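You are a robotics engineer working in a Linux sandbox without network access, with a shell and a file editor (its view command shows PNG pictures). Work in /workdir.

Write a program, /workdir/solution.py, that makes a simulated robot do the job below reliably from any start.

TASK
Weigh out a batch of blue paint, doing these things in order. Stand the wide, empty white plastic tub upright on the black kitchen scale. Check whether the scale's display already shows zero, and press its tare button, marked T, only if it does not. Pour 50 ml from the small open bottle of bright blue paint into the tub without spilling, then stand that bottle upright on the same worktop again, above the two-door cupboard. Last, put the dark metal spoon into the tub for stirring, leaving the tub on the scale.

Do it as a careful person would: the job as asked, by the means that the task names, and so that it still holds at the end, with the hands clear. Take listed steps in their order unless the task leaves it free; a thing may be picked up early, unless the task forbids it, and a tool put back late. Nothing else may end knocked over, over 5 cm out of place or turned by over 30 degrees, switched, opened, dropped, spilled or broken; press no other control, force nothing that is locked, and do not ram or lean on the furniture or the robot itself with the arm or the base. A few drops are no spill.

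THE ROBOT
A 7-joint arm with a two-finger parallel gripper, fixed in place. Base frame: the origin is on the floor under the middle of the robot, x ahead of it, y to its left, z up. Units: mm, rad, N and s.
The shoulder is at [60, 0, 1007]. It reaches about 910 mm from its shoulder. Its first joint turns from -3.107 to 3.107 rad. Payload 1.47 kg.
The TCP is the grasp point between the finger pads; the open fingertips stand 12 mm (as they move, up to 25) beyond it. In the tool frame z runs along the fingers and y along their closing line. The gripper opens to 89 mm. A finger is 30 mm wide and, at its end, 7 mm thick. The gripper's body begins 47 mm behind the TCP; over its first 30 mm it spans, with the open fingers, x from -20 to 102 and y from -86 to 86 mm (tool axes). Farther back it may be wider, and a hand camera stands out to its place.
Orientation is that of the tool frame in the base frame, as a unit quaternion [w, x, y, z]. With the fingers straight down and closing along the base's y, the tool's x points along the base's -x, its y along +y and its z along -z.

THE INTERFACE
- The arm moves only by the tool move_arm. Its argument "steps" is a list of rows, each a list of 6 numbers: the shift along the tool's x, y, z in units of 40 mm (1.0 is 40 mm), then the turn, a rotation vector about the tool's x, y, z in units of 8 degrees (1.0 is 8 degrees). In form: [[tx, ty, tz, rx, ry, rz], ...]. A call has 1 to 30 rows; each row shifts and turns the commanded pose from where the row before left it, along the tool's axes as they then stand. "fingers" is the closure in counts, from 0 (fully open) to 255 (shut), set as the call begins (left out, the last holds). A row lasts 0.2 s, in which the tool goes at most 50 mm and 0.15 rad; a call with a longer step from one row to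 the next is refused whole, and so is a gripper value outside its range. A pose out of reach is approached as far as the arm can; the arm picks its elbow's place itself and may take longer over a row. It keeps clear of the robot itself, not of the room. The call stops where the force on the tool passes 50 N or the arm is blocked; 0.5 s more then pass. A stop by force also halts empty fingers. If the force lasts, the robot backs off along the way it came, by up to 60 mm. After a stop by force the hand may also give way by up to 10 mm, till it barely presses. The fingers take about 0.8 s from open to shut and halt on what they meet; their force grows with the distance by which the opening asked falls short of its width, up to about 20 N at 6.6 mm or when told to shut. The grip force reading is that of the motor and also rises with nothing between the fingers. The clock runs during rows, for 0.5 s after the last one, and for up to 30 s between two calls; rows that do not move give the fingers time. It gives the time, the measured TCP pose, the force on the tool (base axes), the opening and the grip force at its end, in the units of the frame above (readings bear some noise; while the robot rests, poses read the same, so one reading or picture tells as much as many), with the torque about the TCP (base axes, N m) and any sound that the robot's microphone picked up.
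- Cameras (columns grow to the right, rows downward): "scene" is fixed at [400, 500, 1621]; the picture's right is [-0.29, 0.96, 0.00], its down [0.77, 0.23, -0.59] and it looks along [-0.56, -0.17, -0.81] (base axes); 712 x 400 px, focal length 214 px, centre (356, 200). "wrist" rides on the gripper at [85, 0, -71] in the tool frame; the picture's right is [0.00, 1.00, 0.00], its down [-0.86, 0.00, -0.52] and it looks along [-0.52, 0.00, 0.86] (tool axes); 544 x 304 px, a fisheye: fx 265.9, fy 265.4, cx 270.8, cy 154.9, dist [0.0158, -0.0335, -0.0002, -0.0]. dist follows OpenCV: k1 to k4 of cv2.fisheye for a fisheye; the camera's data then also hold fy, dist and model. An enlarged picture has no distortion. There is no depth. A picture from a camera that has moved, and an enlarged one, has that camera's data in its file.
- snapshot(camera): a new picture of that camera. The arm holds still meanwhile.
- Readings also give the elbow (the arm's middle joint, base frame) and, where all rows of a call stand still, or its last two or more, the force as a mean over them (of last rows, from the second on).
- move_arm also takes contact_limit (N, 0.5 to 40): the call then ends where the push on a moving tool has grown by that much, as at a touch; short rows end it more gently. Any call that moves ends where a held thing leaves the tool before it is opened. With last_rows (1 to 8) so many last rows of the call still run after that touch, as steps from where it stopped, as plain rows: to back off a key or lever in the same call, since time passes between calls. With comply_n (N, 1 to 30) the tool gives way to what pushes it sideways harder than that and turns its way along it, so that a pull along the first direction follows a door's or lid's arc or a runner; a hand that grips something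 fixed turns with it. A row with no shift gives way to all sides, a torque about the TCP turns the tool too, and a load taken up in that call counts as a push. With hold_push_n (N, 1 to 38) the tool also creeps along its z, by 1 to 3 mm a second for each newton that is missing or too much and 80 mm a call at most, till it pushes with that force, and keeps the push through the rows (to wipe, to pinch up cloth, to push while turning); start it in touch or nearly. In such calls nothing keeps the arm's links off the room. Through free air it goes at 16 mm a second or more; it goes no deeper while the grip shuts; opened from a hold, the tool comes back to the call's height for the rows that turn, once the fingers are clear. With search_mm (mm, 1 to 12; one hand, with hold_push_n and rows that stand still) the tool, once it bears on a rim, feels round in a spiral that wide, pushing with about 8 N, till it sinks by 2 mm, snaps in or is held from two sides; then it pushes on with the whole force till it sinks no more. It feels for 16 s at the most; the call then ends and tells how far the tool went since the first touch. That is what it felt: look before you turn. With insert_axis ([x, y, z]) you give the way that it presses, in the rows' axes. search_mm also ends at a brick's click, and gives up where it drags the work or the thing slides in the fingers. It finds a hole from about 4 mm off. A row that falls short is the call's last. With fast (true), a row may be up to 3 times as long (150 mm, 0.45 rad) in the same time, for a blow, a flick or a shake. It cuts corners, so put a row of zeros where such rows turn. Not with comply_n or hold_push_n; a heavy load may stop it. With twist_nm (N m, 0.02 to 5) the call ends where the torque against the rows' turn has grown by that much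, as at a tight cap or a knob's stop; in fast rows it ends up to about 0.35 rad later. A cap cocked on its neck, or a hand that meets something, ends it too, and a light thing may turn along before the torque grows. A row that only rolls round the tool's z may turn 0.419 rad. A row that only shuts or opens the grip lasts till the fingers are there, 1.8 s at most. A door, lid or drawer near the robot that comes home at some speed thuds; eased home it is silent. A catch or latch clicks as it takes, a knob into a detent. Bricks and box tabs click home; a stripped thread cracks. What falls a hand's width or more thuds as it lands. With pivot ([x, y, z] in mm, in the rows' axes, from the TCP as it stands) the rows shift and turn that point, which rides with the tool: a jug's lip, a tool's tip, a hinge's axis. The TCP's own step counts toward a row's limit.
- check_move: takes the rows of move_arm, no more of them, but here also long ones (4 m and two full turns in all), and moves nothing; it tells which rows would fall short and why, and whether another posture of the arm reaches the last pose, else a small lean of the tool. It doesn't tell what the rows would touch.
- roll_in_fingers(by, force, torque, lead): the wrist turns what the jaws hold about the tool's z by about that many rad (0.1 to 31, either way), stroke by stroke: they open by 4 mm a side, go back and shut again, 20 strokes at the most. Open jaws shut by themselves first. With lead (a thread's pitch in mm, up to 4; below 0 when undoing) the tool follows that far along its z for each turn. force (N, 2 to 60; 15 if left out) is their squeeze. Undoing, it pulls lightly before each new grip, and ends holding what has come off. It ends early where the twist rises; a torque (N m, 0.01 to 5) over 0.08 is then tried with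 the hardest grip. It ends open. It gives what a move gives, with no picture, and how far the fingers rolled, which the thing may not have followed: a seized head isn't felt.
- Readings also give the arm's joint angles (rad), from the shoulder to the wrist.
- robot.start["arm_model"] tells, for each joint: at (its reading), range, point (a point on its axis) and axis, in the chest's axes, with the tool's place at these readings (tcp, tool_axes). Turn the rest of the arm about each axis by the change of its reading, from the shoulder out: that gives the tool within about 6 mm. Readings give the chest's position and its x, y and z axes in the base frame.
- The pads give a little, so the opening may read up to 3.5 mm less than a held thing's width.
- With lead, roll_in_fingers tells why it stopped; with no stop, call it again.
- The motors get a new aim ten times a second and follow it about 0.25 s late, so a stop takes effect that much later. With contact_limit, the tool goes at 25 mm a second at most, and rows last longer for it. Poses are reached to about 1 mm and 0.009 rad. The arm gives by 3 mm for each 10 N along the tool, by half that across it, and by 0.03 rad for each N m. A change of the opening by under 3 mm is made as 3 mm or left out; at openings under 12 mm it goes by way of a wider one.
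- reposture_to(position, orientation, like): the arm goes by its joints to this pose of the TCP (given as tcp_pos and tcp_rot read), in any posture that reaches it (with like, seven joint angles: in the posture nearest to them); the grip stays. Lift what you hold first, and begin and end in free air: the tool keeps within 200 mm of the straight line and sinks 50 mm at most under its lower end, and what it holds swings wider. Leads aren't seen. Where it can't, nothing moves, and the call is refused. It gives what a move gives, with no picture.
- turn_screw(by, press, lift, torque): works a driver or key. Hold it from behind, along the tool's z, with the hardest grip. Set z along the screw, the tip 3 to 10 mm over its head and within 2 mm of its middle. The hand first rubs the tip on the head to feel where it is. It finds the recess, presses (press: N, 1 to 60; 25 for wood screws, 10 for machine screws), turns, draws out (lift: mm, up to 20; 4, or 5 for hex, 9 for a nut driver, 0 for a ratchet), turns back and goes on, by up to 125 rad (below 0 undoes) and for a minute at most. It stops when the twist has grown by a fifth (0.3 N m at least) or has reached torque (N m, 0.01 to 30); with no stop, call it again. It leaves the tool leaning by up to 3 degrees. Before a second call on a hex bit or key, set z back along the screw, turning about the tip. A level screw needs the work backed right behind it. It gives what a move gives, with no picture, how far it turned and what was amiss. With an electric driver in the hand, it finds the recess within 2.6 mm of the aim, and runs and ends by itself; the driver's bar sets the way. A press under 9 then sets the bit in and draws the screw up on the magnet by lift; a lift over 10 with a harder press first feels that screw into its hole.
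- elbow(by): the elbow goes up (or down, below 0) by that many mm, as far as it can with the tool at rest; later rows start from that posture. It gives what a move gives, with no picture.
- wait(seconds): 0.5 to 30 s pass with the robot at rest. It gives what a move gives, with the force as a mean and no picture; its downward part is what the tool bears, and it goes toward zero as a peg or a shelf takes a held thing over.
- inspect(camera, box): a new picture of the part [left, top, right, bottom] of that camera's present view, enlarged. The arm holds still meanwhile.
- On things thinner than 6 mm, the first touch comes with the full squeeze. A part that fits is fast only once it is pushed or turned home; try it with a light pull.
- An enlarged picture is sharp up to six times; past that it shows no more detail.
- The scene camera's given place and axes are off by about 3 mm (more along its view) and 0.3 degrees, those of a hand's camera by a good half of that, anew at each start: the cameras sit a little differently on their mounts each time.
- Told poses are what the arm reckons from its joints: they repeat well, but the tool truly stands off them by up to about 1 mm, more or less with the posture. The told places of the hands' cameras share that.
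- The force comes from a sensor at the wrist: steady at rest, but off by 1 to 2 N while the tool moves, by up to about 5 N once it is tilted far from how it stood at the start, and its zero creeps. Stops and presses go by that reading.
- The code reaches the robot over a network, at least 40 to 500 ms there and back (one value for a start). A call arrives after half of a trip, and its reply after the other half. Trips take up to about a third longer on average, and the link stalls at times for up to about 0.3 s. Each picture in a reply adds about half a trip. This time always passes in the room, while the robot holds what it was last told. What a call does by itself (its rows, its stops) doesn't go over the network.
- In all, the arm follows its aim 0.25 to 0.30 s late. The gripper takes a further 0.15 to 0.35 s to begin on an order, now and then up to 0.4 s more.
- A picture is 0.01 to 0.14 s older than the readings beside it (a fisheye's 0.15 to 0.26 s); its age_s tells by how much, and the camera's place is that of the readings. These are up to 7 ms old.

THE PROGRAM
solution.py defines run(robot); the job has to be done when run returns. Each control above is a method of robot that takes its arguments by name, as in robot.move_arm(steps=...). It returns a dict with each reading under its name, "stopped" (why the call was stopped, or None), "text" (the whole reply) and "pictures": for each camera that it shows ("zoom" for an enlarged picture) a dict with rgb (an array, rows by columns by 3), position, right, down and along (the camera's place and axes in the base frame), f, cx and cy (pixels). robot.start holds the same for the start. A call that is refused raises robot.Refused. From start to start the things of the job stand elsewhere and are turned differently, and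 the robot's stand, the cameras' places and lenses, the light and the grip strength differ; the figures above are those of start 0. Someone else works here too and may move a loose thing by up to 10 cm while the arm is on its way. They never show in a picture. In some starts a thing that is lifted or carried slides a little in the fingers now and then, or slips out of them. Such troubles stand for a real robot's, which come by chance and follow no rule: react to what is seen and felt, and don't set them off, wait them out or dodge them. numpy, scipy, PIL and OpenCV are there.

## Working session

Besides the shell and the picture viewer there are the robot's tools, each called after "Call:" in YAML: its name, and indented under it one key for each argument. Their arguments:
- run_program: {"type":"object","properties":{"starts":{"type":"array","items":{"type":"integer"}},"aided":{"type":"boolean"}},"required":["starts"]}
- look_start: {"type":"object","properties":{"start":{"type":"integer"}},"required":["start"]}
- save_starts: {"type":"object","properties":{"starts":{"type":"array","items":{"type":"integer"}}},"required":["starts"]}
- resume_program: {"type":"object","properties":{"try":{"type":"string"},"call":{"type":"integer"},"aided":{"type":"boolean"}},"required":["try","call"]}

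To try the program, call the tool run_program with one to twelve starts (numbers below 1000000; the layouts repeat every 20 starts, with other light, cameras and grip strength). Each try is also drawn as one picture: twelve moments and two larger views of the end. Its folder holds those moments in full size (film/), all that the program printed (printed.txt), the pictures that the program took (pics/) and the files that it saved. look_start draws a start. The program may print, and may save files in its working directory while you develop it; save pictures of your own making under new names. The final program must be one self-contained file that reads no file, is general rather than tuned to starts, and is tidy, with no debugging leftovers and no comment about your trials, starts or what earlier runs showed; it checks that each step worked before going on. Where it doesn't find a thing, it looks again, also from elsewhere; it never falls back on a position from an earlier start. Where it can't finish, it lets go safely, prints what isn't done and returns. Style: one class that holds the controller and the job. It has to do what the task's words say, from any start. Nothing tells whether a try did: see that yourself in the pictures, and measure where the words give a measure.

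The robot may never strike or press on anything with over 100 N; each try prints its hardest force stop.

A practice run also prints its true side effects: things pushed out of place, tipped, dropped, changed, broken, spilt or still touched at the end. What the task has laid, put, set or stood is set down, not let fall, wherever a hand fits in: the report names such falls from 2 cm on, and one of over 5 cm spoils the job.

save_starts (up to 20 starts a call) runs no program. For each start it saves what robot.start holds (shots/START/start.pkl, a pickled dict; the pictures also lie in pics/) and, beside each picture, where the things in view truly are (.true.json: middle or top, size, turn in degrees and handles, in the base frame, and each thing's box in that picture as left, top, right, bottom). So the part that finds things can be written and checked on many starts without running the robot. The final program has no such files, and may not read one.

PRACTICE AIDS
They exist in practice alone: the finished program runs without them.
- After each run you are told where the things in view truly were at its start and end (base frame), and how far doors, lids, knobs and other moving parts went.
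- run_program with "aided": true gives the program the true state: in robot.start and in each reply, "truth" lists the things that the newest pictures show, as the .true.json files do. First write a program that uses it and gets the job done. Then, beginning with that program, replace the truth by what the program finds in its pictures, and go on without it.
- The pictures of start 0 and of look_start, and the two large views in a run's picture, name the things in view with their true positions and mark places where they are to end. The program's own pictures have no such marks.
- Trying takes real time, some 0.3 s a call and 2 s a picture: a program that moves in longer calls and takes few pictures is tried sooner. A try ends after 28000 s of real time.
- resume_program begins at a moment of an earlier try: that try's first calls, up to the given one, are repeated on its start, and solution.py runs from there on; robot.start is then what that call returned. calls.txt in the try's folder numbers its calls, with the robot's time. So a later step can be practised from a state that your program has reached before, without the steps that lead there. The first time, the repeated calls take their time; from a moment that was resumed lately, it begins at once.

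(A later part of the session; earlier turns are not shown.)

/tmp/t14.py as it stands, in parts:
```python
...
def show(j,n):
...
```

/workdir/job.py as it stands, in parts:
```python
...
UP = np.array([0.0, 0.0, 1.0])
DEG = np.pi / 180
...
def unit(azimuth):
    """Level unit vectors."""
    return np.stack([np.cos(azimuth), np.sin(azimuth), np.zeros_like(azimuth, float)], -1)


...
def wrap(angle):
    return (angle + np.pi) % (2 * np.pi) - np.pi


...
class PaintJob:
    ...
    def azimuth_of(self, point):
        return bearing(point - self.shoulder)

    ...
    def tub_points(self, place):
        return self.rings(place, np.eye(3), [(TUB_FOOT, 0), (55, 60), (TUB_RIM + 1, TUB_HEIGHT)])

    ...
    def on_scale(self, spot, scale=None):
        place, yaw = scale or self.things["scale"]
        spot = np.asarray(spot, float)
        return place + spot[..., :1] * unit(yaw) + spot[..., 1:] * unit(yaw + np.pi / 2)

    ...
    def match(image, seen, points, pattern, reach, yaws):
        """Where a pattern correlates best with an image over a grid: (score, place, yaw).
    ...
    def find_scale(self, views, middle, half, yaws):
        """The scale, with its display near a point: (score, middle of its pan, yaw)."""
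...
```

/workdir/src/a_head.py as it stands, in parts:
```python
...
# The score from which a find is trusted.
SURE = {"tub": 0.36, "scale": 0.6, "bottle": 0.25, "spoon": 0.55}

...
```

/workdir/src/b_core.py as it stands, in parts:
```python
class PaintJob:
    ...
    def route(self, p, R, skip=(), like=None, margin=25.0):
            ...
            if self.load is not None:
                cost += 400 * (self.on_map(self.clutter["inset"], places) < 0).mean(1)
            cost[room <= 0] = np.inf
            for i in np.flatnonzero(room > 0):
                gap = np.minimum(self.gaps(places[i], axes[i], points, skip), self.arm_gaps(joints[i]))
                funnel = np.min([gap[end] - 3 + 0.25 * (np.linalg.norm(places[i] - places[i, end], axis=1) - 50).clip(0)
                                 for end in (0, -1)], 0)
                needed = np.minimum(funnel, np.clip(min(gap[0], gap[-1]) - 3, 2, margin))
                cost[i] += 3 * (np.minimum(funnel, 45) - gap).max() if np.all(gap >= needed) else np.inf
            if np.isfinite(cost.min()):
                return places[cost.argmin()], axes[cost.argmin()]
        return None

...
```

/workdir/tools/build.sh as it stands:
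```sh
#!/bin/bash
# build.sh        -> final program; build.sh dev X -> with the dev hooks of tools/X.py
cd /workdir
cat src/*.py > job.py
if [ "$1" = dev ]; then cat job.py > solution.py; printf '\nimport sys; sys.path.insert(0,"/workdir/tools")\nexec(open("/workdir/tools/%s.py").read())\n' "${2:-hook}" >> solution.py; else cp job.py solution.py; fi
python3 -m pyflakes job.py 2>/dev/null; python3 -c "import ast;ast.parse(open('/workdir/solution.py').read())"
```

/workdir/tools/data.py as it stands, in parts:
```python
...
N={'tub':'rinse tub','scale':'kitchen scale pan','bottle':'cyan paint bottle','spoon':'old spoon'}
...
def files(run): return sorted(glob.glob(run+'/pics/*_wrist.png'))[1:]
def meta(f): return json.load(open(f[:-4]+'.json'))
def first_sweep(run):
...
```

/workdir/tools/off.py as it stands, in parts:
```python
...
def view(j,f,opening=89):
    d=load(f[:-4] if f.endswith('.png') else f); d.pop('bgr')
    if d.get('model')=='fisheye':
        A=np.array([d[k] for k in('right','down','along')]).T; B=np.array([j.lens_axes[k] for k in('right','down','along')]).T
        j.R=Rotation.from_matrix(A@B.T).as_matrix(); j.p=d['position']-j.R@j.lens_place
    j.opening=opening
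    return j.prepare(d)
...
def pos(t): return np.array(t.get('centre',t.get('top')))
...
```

View /workdir/runs/022_start26/film.png

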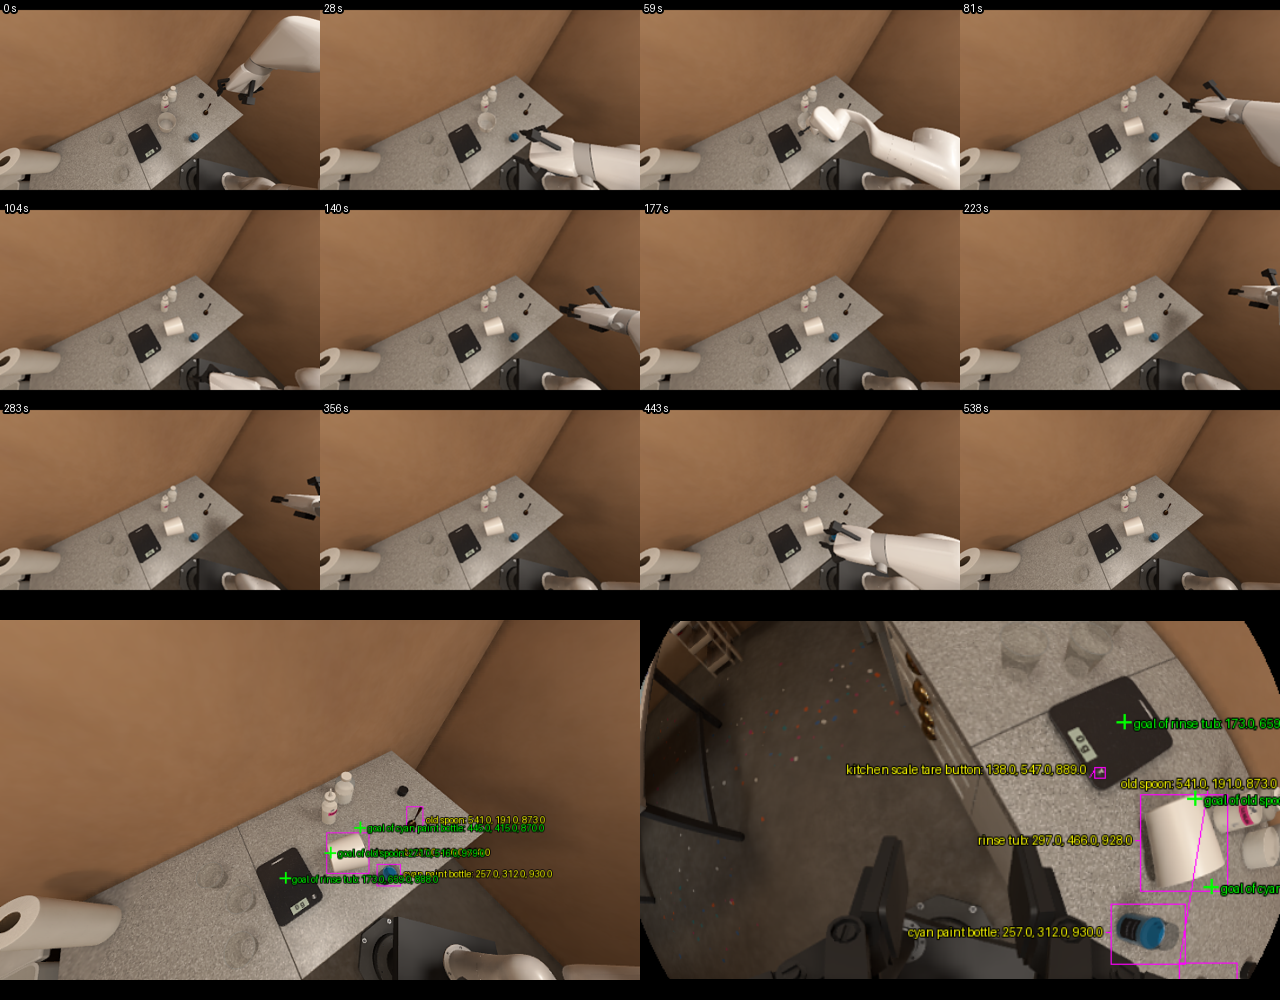

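```bash
cd /workdir && ./py - <<'E'
import glob,re,numpy as np
for d in sorted(glob.glob('runs/01[789]_*')+glob.glob('runs/02[02]_*')):
    try: L=open(d+'/log.txt').read().splitlines()
    except: continue
    out=[]; held=None
    for l in L:
        m=re.match(r"\s+#(\d+) t([\d.]+) (\w+) (\{.*?\})? ?\[(.*?)\] op ([\d.]+)",l)
        if not m: continue
        p=np.array(m[5].split(','),float); op=float(m[6]); f=re.search(r"fingers': (\d+)",m[4] or '')
        if f and f[1]=='255' and op>1.5: held=[p[2],[op],[p[2]]]
        elif held and f:
            k='B' if held[1][0]>40 else 'T' if held[0]>950 else 'S'
            out.append('%s dz%.0f top%.0f op %s'%(k,p[2]-held[0]-(18 if k=='T' else 0),max(held[2])-held[0],'>'.join(dict.fromkeys('%.0f'%o for o in held[1])))); held=None
        elif held: held[1].append(op); held[2].append(p[2])
    print(d[5:],' | '.join(out))
E
```

```text
017_start21 T dz0 top42 op 6 | B dz0 top181 op 48>47 | S dz246 top247 op 13>0
017_start23 T dz-0 top42 op 5
017_start26 T dz0 top42 op 4 | B dz0 top181 op 48 | S dz114 top269 op 13
017_start27 T dz0 top42 op 6 | B dz2 top181 op 48>46 | S dz118 top268 op 13
017_start32 T dz-0 top42 op 5
017_start35 T dz-0 top43 op 6 | B dz0 top181 op 47>46 | S dz114 top267 op 13
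018_start21 
018_start24 
018_start26 
018_start35 
019_start21 T dz0 top42 op 6 | B dz0 top181 op 48 | S dz90 top247 op 11
019_start22 T dz-0 top42 op 6 | B dz0 top182 op 46 | S dz90 top247 op 11
019_start23 T dz3 top43 op 4 | B dz1 top182 op 48>47 | S dz79 top241 op 10
019_start25 T dz-0 top42 op 6 | B dz0 top182 op 48 | S dz0 top25 op 10 | S dz80 top240 op 10
019_start32 T dz0 top42 op 6>5
019_start38 T dz-0 top42 op 6 | B dz-0 top182 op 47 | S dz87 top246 op 11
020_start20 T dz4 top42 op 5>4 | B dz4 top182 op 46 | S dz93 top255 op 10>9
020_start24 T dz0 top42 op 6 | B dz3 top183 op 47>46 | S dz88 top249 op 11
020_start27 T dz0 top43 op 6 | B dz13 top181 op 49>48 | S dz90 top249 op 11
020_start29 T dz-0 top42 op 4 | B dz11 top181 op 47>46 | S dz87 top249 op 10
020_start30 T dz-0 top43 op 5 | B dz3 top180 op 48>46 | S dz91 top248 op 11
020_start31 T dz-0 top42 op 5 | B dz0 top181 op 48 | S dz83 top246 op 11>10
020_start32 T dz-0 top43 op 6 | B dz4 top181 op 48>47>46 | S dz88 top246 op 11>10
020_start33 T dz-0 top42 op 6 | B dz0 top181 op 49 | S dz90 top247 op 11
020_start34 T dz-0 top42 op 6 | B dz0 top181 op 49 | S dz0 top25 op 10 | S dz79 top242 op 10
020_start36 T dz-0 top43 op 6 | B dz0 top181 op 49 | S dz79 top241 op 10
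020_start37 T dz0 top42 op 4 | B dz0 top180 op 48 | S dz92 top255 op 12>11
020_start39 T dz0 top42 op 6 | B dz-0 top181 op 47 | S dz96 top254 op 12
022_start104 T dz-0 top43 op 6 | B dz15 top16 op 47>46 | B dz0 top180 op 48 | S dz88 top259 op 11
022_start109 T dz64 top82 op 4
022_start21 T dz-0 top43 op 6 | B dz0 top183 op 48 | S dz90 top261 op 11
022_start22 T dz24 top42 op 6 | T dz-36 top9 op 6 | T dz-0 top42 op 4 | B dz0 top181 op 46 | S dz90 top262 op 11
022_start23 T dz6 top42 op 4 | B dz0 top182 op 47 | S dz80 top253 op 10>9
022_start25 T dz-0 top42 op 6 | B dz0 top182 op 48 | S dz0 top25 op 10 | S dz94 top266 op 10
022_start26 T dz63 top81 op 6
022_start27 T dz-1 top42 op 6 | B dz0 top181 op 49 | S dz165 top165 op 11 | S dz94 top267 op 12>11
022_start33 T dz0 top43 op 6 | B dz0 top181 op 49 | S dz0 top26 op 10 | S dz90 top260 op 11
022_start35 T dz0 top42 op 6 | B dz0 top35 op 47 | B dz-0 top181 op 48 | S dz86 top258 op 10
```

```bash
cd /workdir && python3 - <<'E'
def sub(f,a,b,n=1):
    s=open(f).read(); assert s.count(a)==n,(f,a,s.count(a)); open(f,'w').write(s.replace(a,b))
sub('src/b_core.py','(np.minimum(funnel, 45) - gap).max()','(np.minimum(funnel, 1.8 * margin) - gap).max()')
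E
awk 'length>120{print FILENAME": "FNR": "length}' src/*.py; grep READ runs/022_start25/log.txt | awk '{printf "%s:%s ", $5,$7} END{print ""}'; grep -A3 "== pour" runs/022_start25/log.txt | cut -c1-200; grep READ runs/022_start23/log.txt | awk '{printf "%s:%s ", $5,$7} END{print ""}'; grep READ runs/022_start21/log.txt | awk '{printf "%s:%s ", $5,$7} END{print ""}';  ls runs/022_start25/pics | grep zoom.png | tr '\n' ' ' | cut -c1-900
```

```text
0.0:35 0.0:35 0.0:0 0.0:0 0.0:0 0.0:0 52.0:0 52.0:0 58.0:0 60.2:0 62.4:0 64.6:0 66.8:0 69.0:0 71.2:5 73.4:11 75.6:19 75.6:27 75.6:33 75.6:36 75.6:38 76.5:41 76.5:43 76.5:45 76.5:46 76.9:None 61.9:41 61.9:41 77.2:None 62.2:42 62.2:42 77.6:None 62.6:43 62.6:43 77.9:43 78.5:None 63.5:46 63.5:46 78.8:46 79.2:None 64.2:49 64.2:49 79.5:None 64.5:50 64.5:50 79.8:None 64.8:52 64.8:52 80.1:None 65.1:53 65.1:53 80.4:None 65.4:54 65.4:54 0.0:54 0.0:54 0.0:84 0.0:84 
== pour  call 112 t 206.7 14:07:54
  #113 t208.6 3  [265.8, 527.3, 1079.5] op 48.0 F [-0.1, -0.5, -2.4] T [0.06, 0.0, -0.13] q [ 1.   0.3 -0.1  1.4  0.7  1.5 -2.5]  
READ #114 t208.6 tilt 58.0 -> 0
  #115 t210.4 2  [266.0, 527.5, 1077.6] op 48.0 F [-0.2, -0.3, -2.3] T [0.02, -0.01, -0.12] q [ 1.   0.3 -0.1  1.4  0.7  1.5 -2.6]  
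0.0:35 0.0:35 0.0:0 0.0:0 0.0:0 0.0:0 52.0:0 52.0:0 58.0:0 60.2:0 62.4:0 64.6:0 66.8:0 69.0:0 71.2:6 73.4:15 73.4:23 73.4:27 74.8:31 74.8:35 74.8:37 75.7:39 76.5:43 76.5:45 76.5:46 77.0:48 77.0:50 77.0:50 77.4:51 77.4:52 77.4:53 77.4:54 77.4:55 62.4:48 62.4:48 77.4:48 77.8:48 78.2:48 78.6:50 78.6:52 78.6:53 78.6:54 78.6:55 63.6:55 63.6:55 0.0:55 0.0:55 0.0:85 0.0:85 
0.0:35 0.0:35 0.0:0 0.0:0 0.0:0 0.0:0 52.0:0 52.0:0 58.0:0 60.2:0 62.4:0 64.6:0 66.8:0 69.0:0 71.2:8 71.2:15 71.2:17 73.1:21 74.8:29 74.8:35 74.8:40 74.8:41 75.5:42 76.2:44 76.2:47 76.2:48 76.6:49 76.6:50 76.6:50 77.0:50 77.4:51 77.4:52 77.4:54 77.4:56 62.4:49 62.4:49 77.4:49 77.8:49 78.2:50 78.2:50 78.6:52 78.6:53 78.6:53 79.0:54 79.0:56 64.0:57 64.0:57 0.0:57 0.0:57 0.0:87 0.0:87 
078_zoom.png 080_zoom.png 098_zoom.png 100_zoom.png 106_zoom.png 108_zoom.png 134_zoom.png 136_zoom.png 138_zoom.png 140_zoom.png 143_zoom.png 145_zoom.png 147_zoom.png 149_zoom.png 151_zoom.png 153_zoom.png 156_zoom.png 158_zoom.png 160_zoom.png 162_zoom.png 164_zoom.png 166_zoom.png 168_zoom.png 171_zoom.png 173_zoom.png 175_zoom.png 178_zoom.png 180_zoom.png 183_zoom.png 186_zoom.png 188_zoom.png 190_zoom.png 194_zoom.png 196_zoom.png 198_zoom.png 200_zoom.png 203_zoom.png 206_zoom.png 208_zoom.png 210_zoom.png 213_zoom.png 215_zoom.png 217_zoom.png 221_zoom.png 223_zoom.png 225_zoom.png 228_zoom.png 231_zoom.png 233_zoom.png 236_zoom.png 238_zoom.png 240_zoom.png 244_zoom.png 246_zoom.png 266_zoom.png 268_zoom.png 326_zoom.png 328_zoom.png 
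```

```bash
cd /workdir && ./py - <<'E'
import glob,re,numpy as np
from collections import defaultdict
S=defaultdict(list)
for d in sorted(glob.glob('runs/01[9]_*')+glob.glob('runs/02[02]_*')):
    L=open(d+'/log.txt').read().splitlines(); step=''
    for l in L:
        if l.startswith('== ') and not l.startswith('== ->') and l.split()[1]!='reach_for': step=l.split()[1]
        m=re.match(r'FIND (\w+) (\d+) \[(.*?)\] (False|\[(.*?)\])(.*)',l)
        if m and (m[2]=='1' or m[4]!='False'): S[step,m[1],m[2]=='1'].append((max(map(float,m[3].split())),d[5:]))
for k,v in sorted(S.items()):
    v.sort(); print(k,len(v),[x[0] for x in v[:8]],'med',v[len(v)//2][0],v[0][1])
E
```

```text
('bottle_stands', 'bottle', True) 25 [0.74, 0.78, 0.78, 0.8, 0.81, 0.81, 0.82, 0.83] med 0.84 022_start25
('press_tare', 'scale', True) 26 [0.76, 0.76, 0.77, 0.78, 0.81, 0.83, 0.83, 0.84] med 0.86 020_start32
('stand_tub_on_scale', 'scale', True) 24 [0.6, 0.6, 0.61, 0.61, 0.62, 0.64, 0.64, 0.64] med 0.67 020_start20
('stand_tub_on_scale', 'tub', True) 85 [0.34, 0.34, 0.36, 0.41, 0.42, 0.42, 0.43, 0.46] med 0.68 022_start26
('survey', 'bottle', False) 65 [0.44, 0.45, 0.46, 0.47, 0.48, 0.53, 0.59, 0.61] med 0.83 019_start23
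('survey', 'bottle', True) 3 [0.76, 0.76, 0.96] med 0.76 022_start104
('survey', 'scale', False) 105 [0.67, 0.67, 0.8, 0.8, 0.82, 0.82, 0.84, 0.84] med 0.89 020_start27
('survey', 'scale', True) 2 [0.67, 0.69] med 0.69 022_start104
('survey', 'spoon', False) 57 [0.62, 0.62, 0.84, 0.87, 0.87, 0.87, 0.88, 0.88] med 0.91 019_start38
('survey', 'spoon', True) 2 [0.71, 0.72] med 0.72 022_start27
('survey', 'tub', False) 79 [0.41, 0.5, 0.51, 0.56, 0.58, 0.59, 0.59, 0.59] med 0.66 022_start26
('survey', 'tub', True) 8 [0.55, 0.59, 0.64, 0.67, 0.67, 0.67, 0.68, 0.7] med 0.67 022_start27
('take_bottle', 'bottle', True) 78 [0.76, 0.77, 0.81, 0.81, 0.82, 0.82, 0.82, 0.83] med 0.96 022_start104
('take_spoon', 'spoon', True) 59 [0.55, 0.6, 0.61, 0.62, 0.67, 0.68, 0.68, 0.69] med 0.78 022_start33
('weigh', 'scale', True) 137 [0.67, 0.67, 0.68, 0.68, 0.68, 0.69, 0.69, 0.69] med 0.89 019_start21
('weigh', 'tub', True) 137 [0.47, 0.49, 0.5, 0.5, 0.52, 0.53, 0.56, 0.57] med 0.74 022_start21
```

```bash
cd /workdir && cat > /tmp/u7.py <<'E'
from data import *
import re
for run in sorted(glob.glob('runs/020_*')+glob.glob('runs/021_*'))[int(sys.argv[1])::2]:
    j,V,T=first_sweep(run); sc=pos(T[N['scale']]); yaw=T[N['scale']]['yaw']*DEG
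    w=pos(T['paint cupboard worktop']); j.things={'scale':(sc,yaw)}; disp=j.on_scale(job.DISPLAY_MIDDLE); out=[]
    # survey views without the scale
    az=j.azimuth_of(sc); far=[v for v in V if abs(wrap(j.azimuth_of(v['position'])-az))>25*DEG]
    j.things={}
    for c in (w+unit(yaw)*330,):
        s,p,y=j.find_scale(V,c,200,np.arange(0,360,8)*DEG); out.append('survey-false %.2f d%.0f'%(s,np.linalg.norm(p-sc)))
    # carry view: 4th close picture
    close=[f for f in files(run) if meta(f)['position'][2]<1300]; f=close[2]
    v=view(j,f,6); foot=j.p-UP*108; foot[:2]=sc[:2]
    j.load={'points':(j.tub_points(foot)-j.p)@j.R}; v=view(j,f,6); j.load=None
    yaws=yaw+np.arange(-30,31,5)*DEG
    s,p,y=j.find_scale([v],disp,120,yaws); out.append('carry %.2f d%.0f'%(s,np.linalg.norm(p-sc)))
    fs=[j.find_scale([v],disp+unit(np.float64(a))*90,10,yaws) for a in np.arange(0,6.28,0.785)]
    out.append('false '+' '.join('%.2f'%s for s,p,y in fs if np.linalg.norm(p-sc)>20))
    print(run[5:],*out,sep=' | ',flush=True)
E
export OMP_NUM_THREADS=1; ./py /tmp/u7.py 0 > /tmp/r0.txt 2>&1 & ./py /tmp/u7.py 1 > /tmp/r1.txt 2>&1; wait; cat /tmp/r0.txt /tmp/r1.txt; for d in runs/02[02]_*; do awk '/^== take_spoon/{on=1} /^== (let_sp|set_down_n|survey)/{on=0} on&&/^FIND spoon 1/{printf "%s",$4} END{printf " "}' $d/log.txt; done; echo;  for d in runs/02[02]_*; do awk '/^== stand_tub/{on=1} /^== (weigh|survey)/{on=0} on&&/^FIND tub 1/{printf "%s,%s",$4,$5} END{printf " | "}' $d/log.txt; done
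```

```text
020_start20 | survey-false 0.45 d919 | carry 0.60 d4 | false 
020_start27 | survey-false 0.42 d672 | carry 0.69 d1 | false 
020_start30 | survey-false 0.48 d846 | carry 0.78 d0 | false 
020_start32 | survey-false 0.46 d604 | carry 0.68 d4 | false 
020_start34 | survey-false 0.46 d829 | carry 0.66 d3 | false 
020_start37 | survey-false 0.44 d839 | carry 0.65 d2 | false 
021_start100 | survey-false 0.46 d912 | carry 0.59 d4 | false 
021_start102 | survey-false 0.46 d851 | carry 0.78 d1 | false 
021_start104 | survey-false 0.66 d39 | carry 0.69 d1 | false 
021_start106 | survey-false 0.42 d747 | carry 0.60 d1 | false 
021_start109 | survey-false 0.44 d581 | carry 0.63 d0 | false 
021_start111 | survey-false 0.45 d756 | carry 0.64 d1 | false 
020_start24 | survey-false 0.64 d41 | carry 0.67 d1 | false 
020_start29 | survey-false 0.45 d541 | carry 0.81 d2 | false 
020_start31 | survey-false 0.43 d653 | carry 0.64 d1 | false 
020_start33 | survey-false 0.47 d880 | carry 0.78 d1 | false 
020_start36 | survey-false 0.44 d518 | carry 0.66 d3 | false 
020_start39 | survey-false 0.44 d714 | carry 0.63 d0 | false 
021_start101 | survey-false 0.46 d815 | carry 0.70 d0 | false 
021_start103 | survey-false 0.46 d575 | carry 0.59 d7 | false 0.36
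021_start105 | survey-false 0.45 d523 | carry 0.67 d1 | false 
021_start107 | survey-false 0.42 d650 | carry 0.70 d2 | false 
021_start110 | survey-false 0.47 d922 | carry 0.77 d1 | false 
021_start112 | survey-false 0.37 d634 | carry 0.68 d1 | false 
[0.91][0.82] [0.81][0.69] [0.77][0.8] [0.89][0.79] [0.82][0.77] [0.8][0.74] [0.79][0.75] [0.81][0.74] [0.91][0.75][0.89][0.83] [0.89][0.84] [0.72][0.74] [0.84][0.71] [0.82][0.69]  [0.78][0.69] [0.8][0.68] [0.87][0.71] [0.84][0.61][0.87][0.75]  [0.75][0.8] [0.78][0.55][0.78][0.72][0.76] [0.81][0.6] 
[0.62,0.34][0.57,0.39][0.49,0.65] | [0.68,0.38][0.66,0.32][0.33,0.7 | [0.64,0.3[0.52,0.25][0.32,0.68] | [0.75,0.33][0.69,0.42][0.24,0.69] | [0.68,0.25][0.65,0.33][0.29,0.69] | [0.66,0.33][0.64,0.33][0.47,0.68] | [0.68,0.25][0.69,0.34][0.33,0.7 | [0.6,0.32][0.52,0.38][0.37,0.62] | [0.71,0.32][0.71,0.32][0.47,0.74] | [0.54,0.36][0.51,0.27][0.46,0.6 | [0.68,0.3[0.68,0.34][0.47,0.7 | [0.71,0.35][0.72,0.28][0.54,0.72] | [0.71,0.32] | [0.65,0.34][0.62,0.26] | [0.47,0.34][0.43,0.33][0.39,0.41] | [0.64,0.39][0.72,0.39][0.69,0.32][0.61,0.27][0.59,0.37][0.37,0.66] | [0.69,0.28][0.66,0.35][0.33,0.7 | [0.69,0.32][0.69,0.29][0.48,0.72] | [0.72,0.31][0.67,0.3[0.36,0.33][0.34,0.33][0.34,0.33] | [0.72,0.25] | [0.61,0.34][0.52,0.37][0.39,0.63] | [0.71,0.27][0.67,0.3[0.52,0.74] | 
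```

```bash
cd /workdir && sed -i 's/"scale": 0.6,/"scale": 0.54,/' src/a_head.py && tools/build.sh && grep "FIND tub" runs/022_start21/log.txt | cut -c1-90; ./py - <<'E'
from data import *
run='runs/022_start21'
close=[f for f in files(run) if meta(f)['position'][2]<1300]
show('a',[cv2.imread(f) for f in [close[0],close[1],close[3],close[4]]],2)
E
```

```text
FIND tub 5 [0.59 0.55] [205.9 396.9 870. ] err [3.9 1.9]
FIND tub 8 [0.63 0.47] [205.2 396.2 870. ] err [3.2 1.2]
FIND tub 12 [0.64 0.42] [204.7 396.9 870. ] err [2.7 1.9]
FIND tub 1 [0.47 0.34] [202.2 399.4 870. ] err [0.2 4.4]
FIND tub 1 [0.43 0.33] [202.2 399.4 870. ] err [0.2 4.4]
FIND tub 1 [0.39 0.41] [291.5 621.6 888. ] err [0.5 4.6]
FIND tub 1 [0.45 0.47] [292.5 617.1 888. ] err [1.5 0.1]
FIND tub 1 [0.48 0.5 ] [295.5 620.1 888. ] err [4.5 3.1]
FIND tub 1 [0.47 0.56] [294.5 618.6 888. ] err [3.5 1.6]
FIND tub 1 [0.47 0.58] [293.5 617.6 888. ] err [2.5 0.6]
FIND tub 1 [0.51 0.6 ] [296.  620.1 888. ] err [3.  1.1]
```

View /workdir/view/a.png

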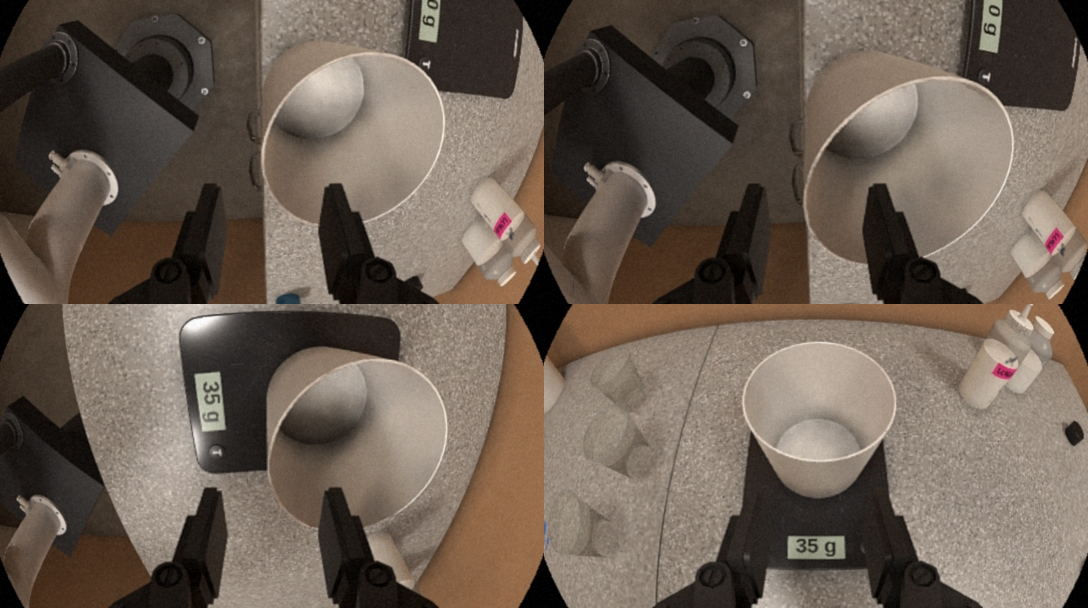

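```bash
cd /workdir && wc -l src/*.py solution.py && cat tools/build.sh
```

```text
   117 src/a_head.py
   373 src/b_core.py
   462 src/c_vision.py
   523 src/d_job.py
  1475 solution.py
  2950 total
#!/bin/bash
# build.sh        -> final program; build.sh dev X -> with the dev hooks of tools/X.py
cd /workdir
cat src/*.py > job.py
if [ "$1" = dev ]; then cat job.py > solution.py; printf '\nimport sys; sys.path.insert(0,"/workdir/tools")\nexec(open("/workdir/tools/%s.py").read())\n' "${2:-hook}" >> solution.py; else cp job.py solution.py; fi
python3 -m pyflakes job.py 2>/dev/null; python3 -c "import ast;ast.parse(open('/workdir/solution.py').read())"
```

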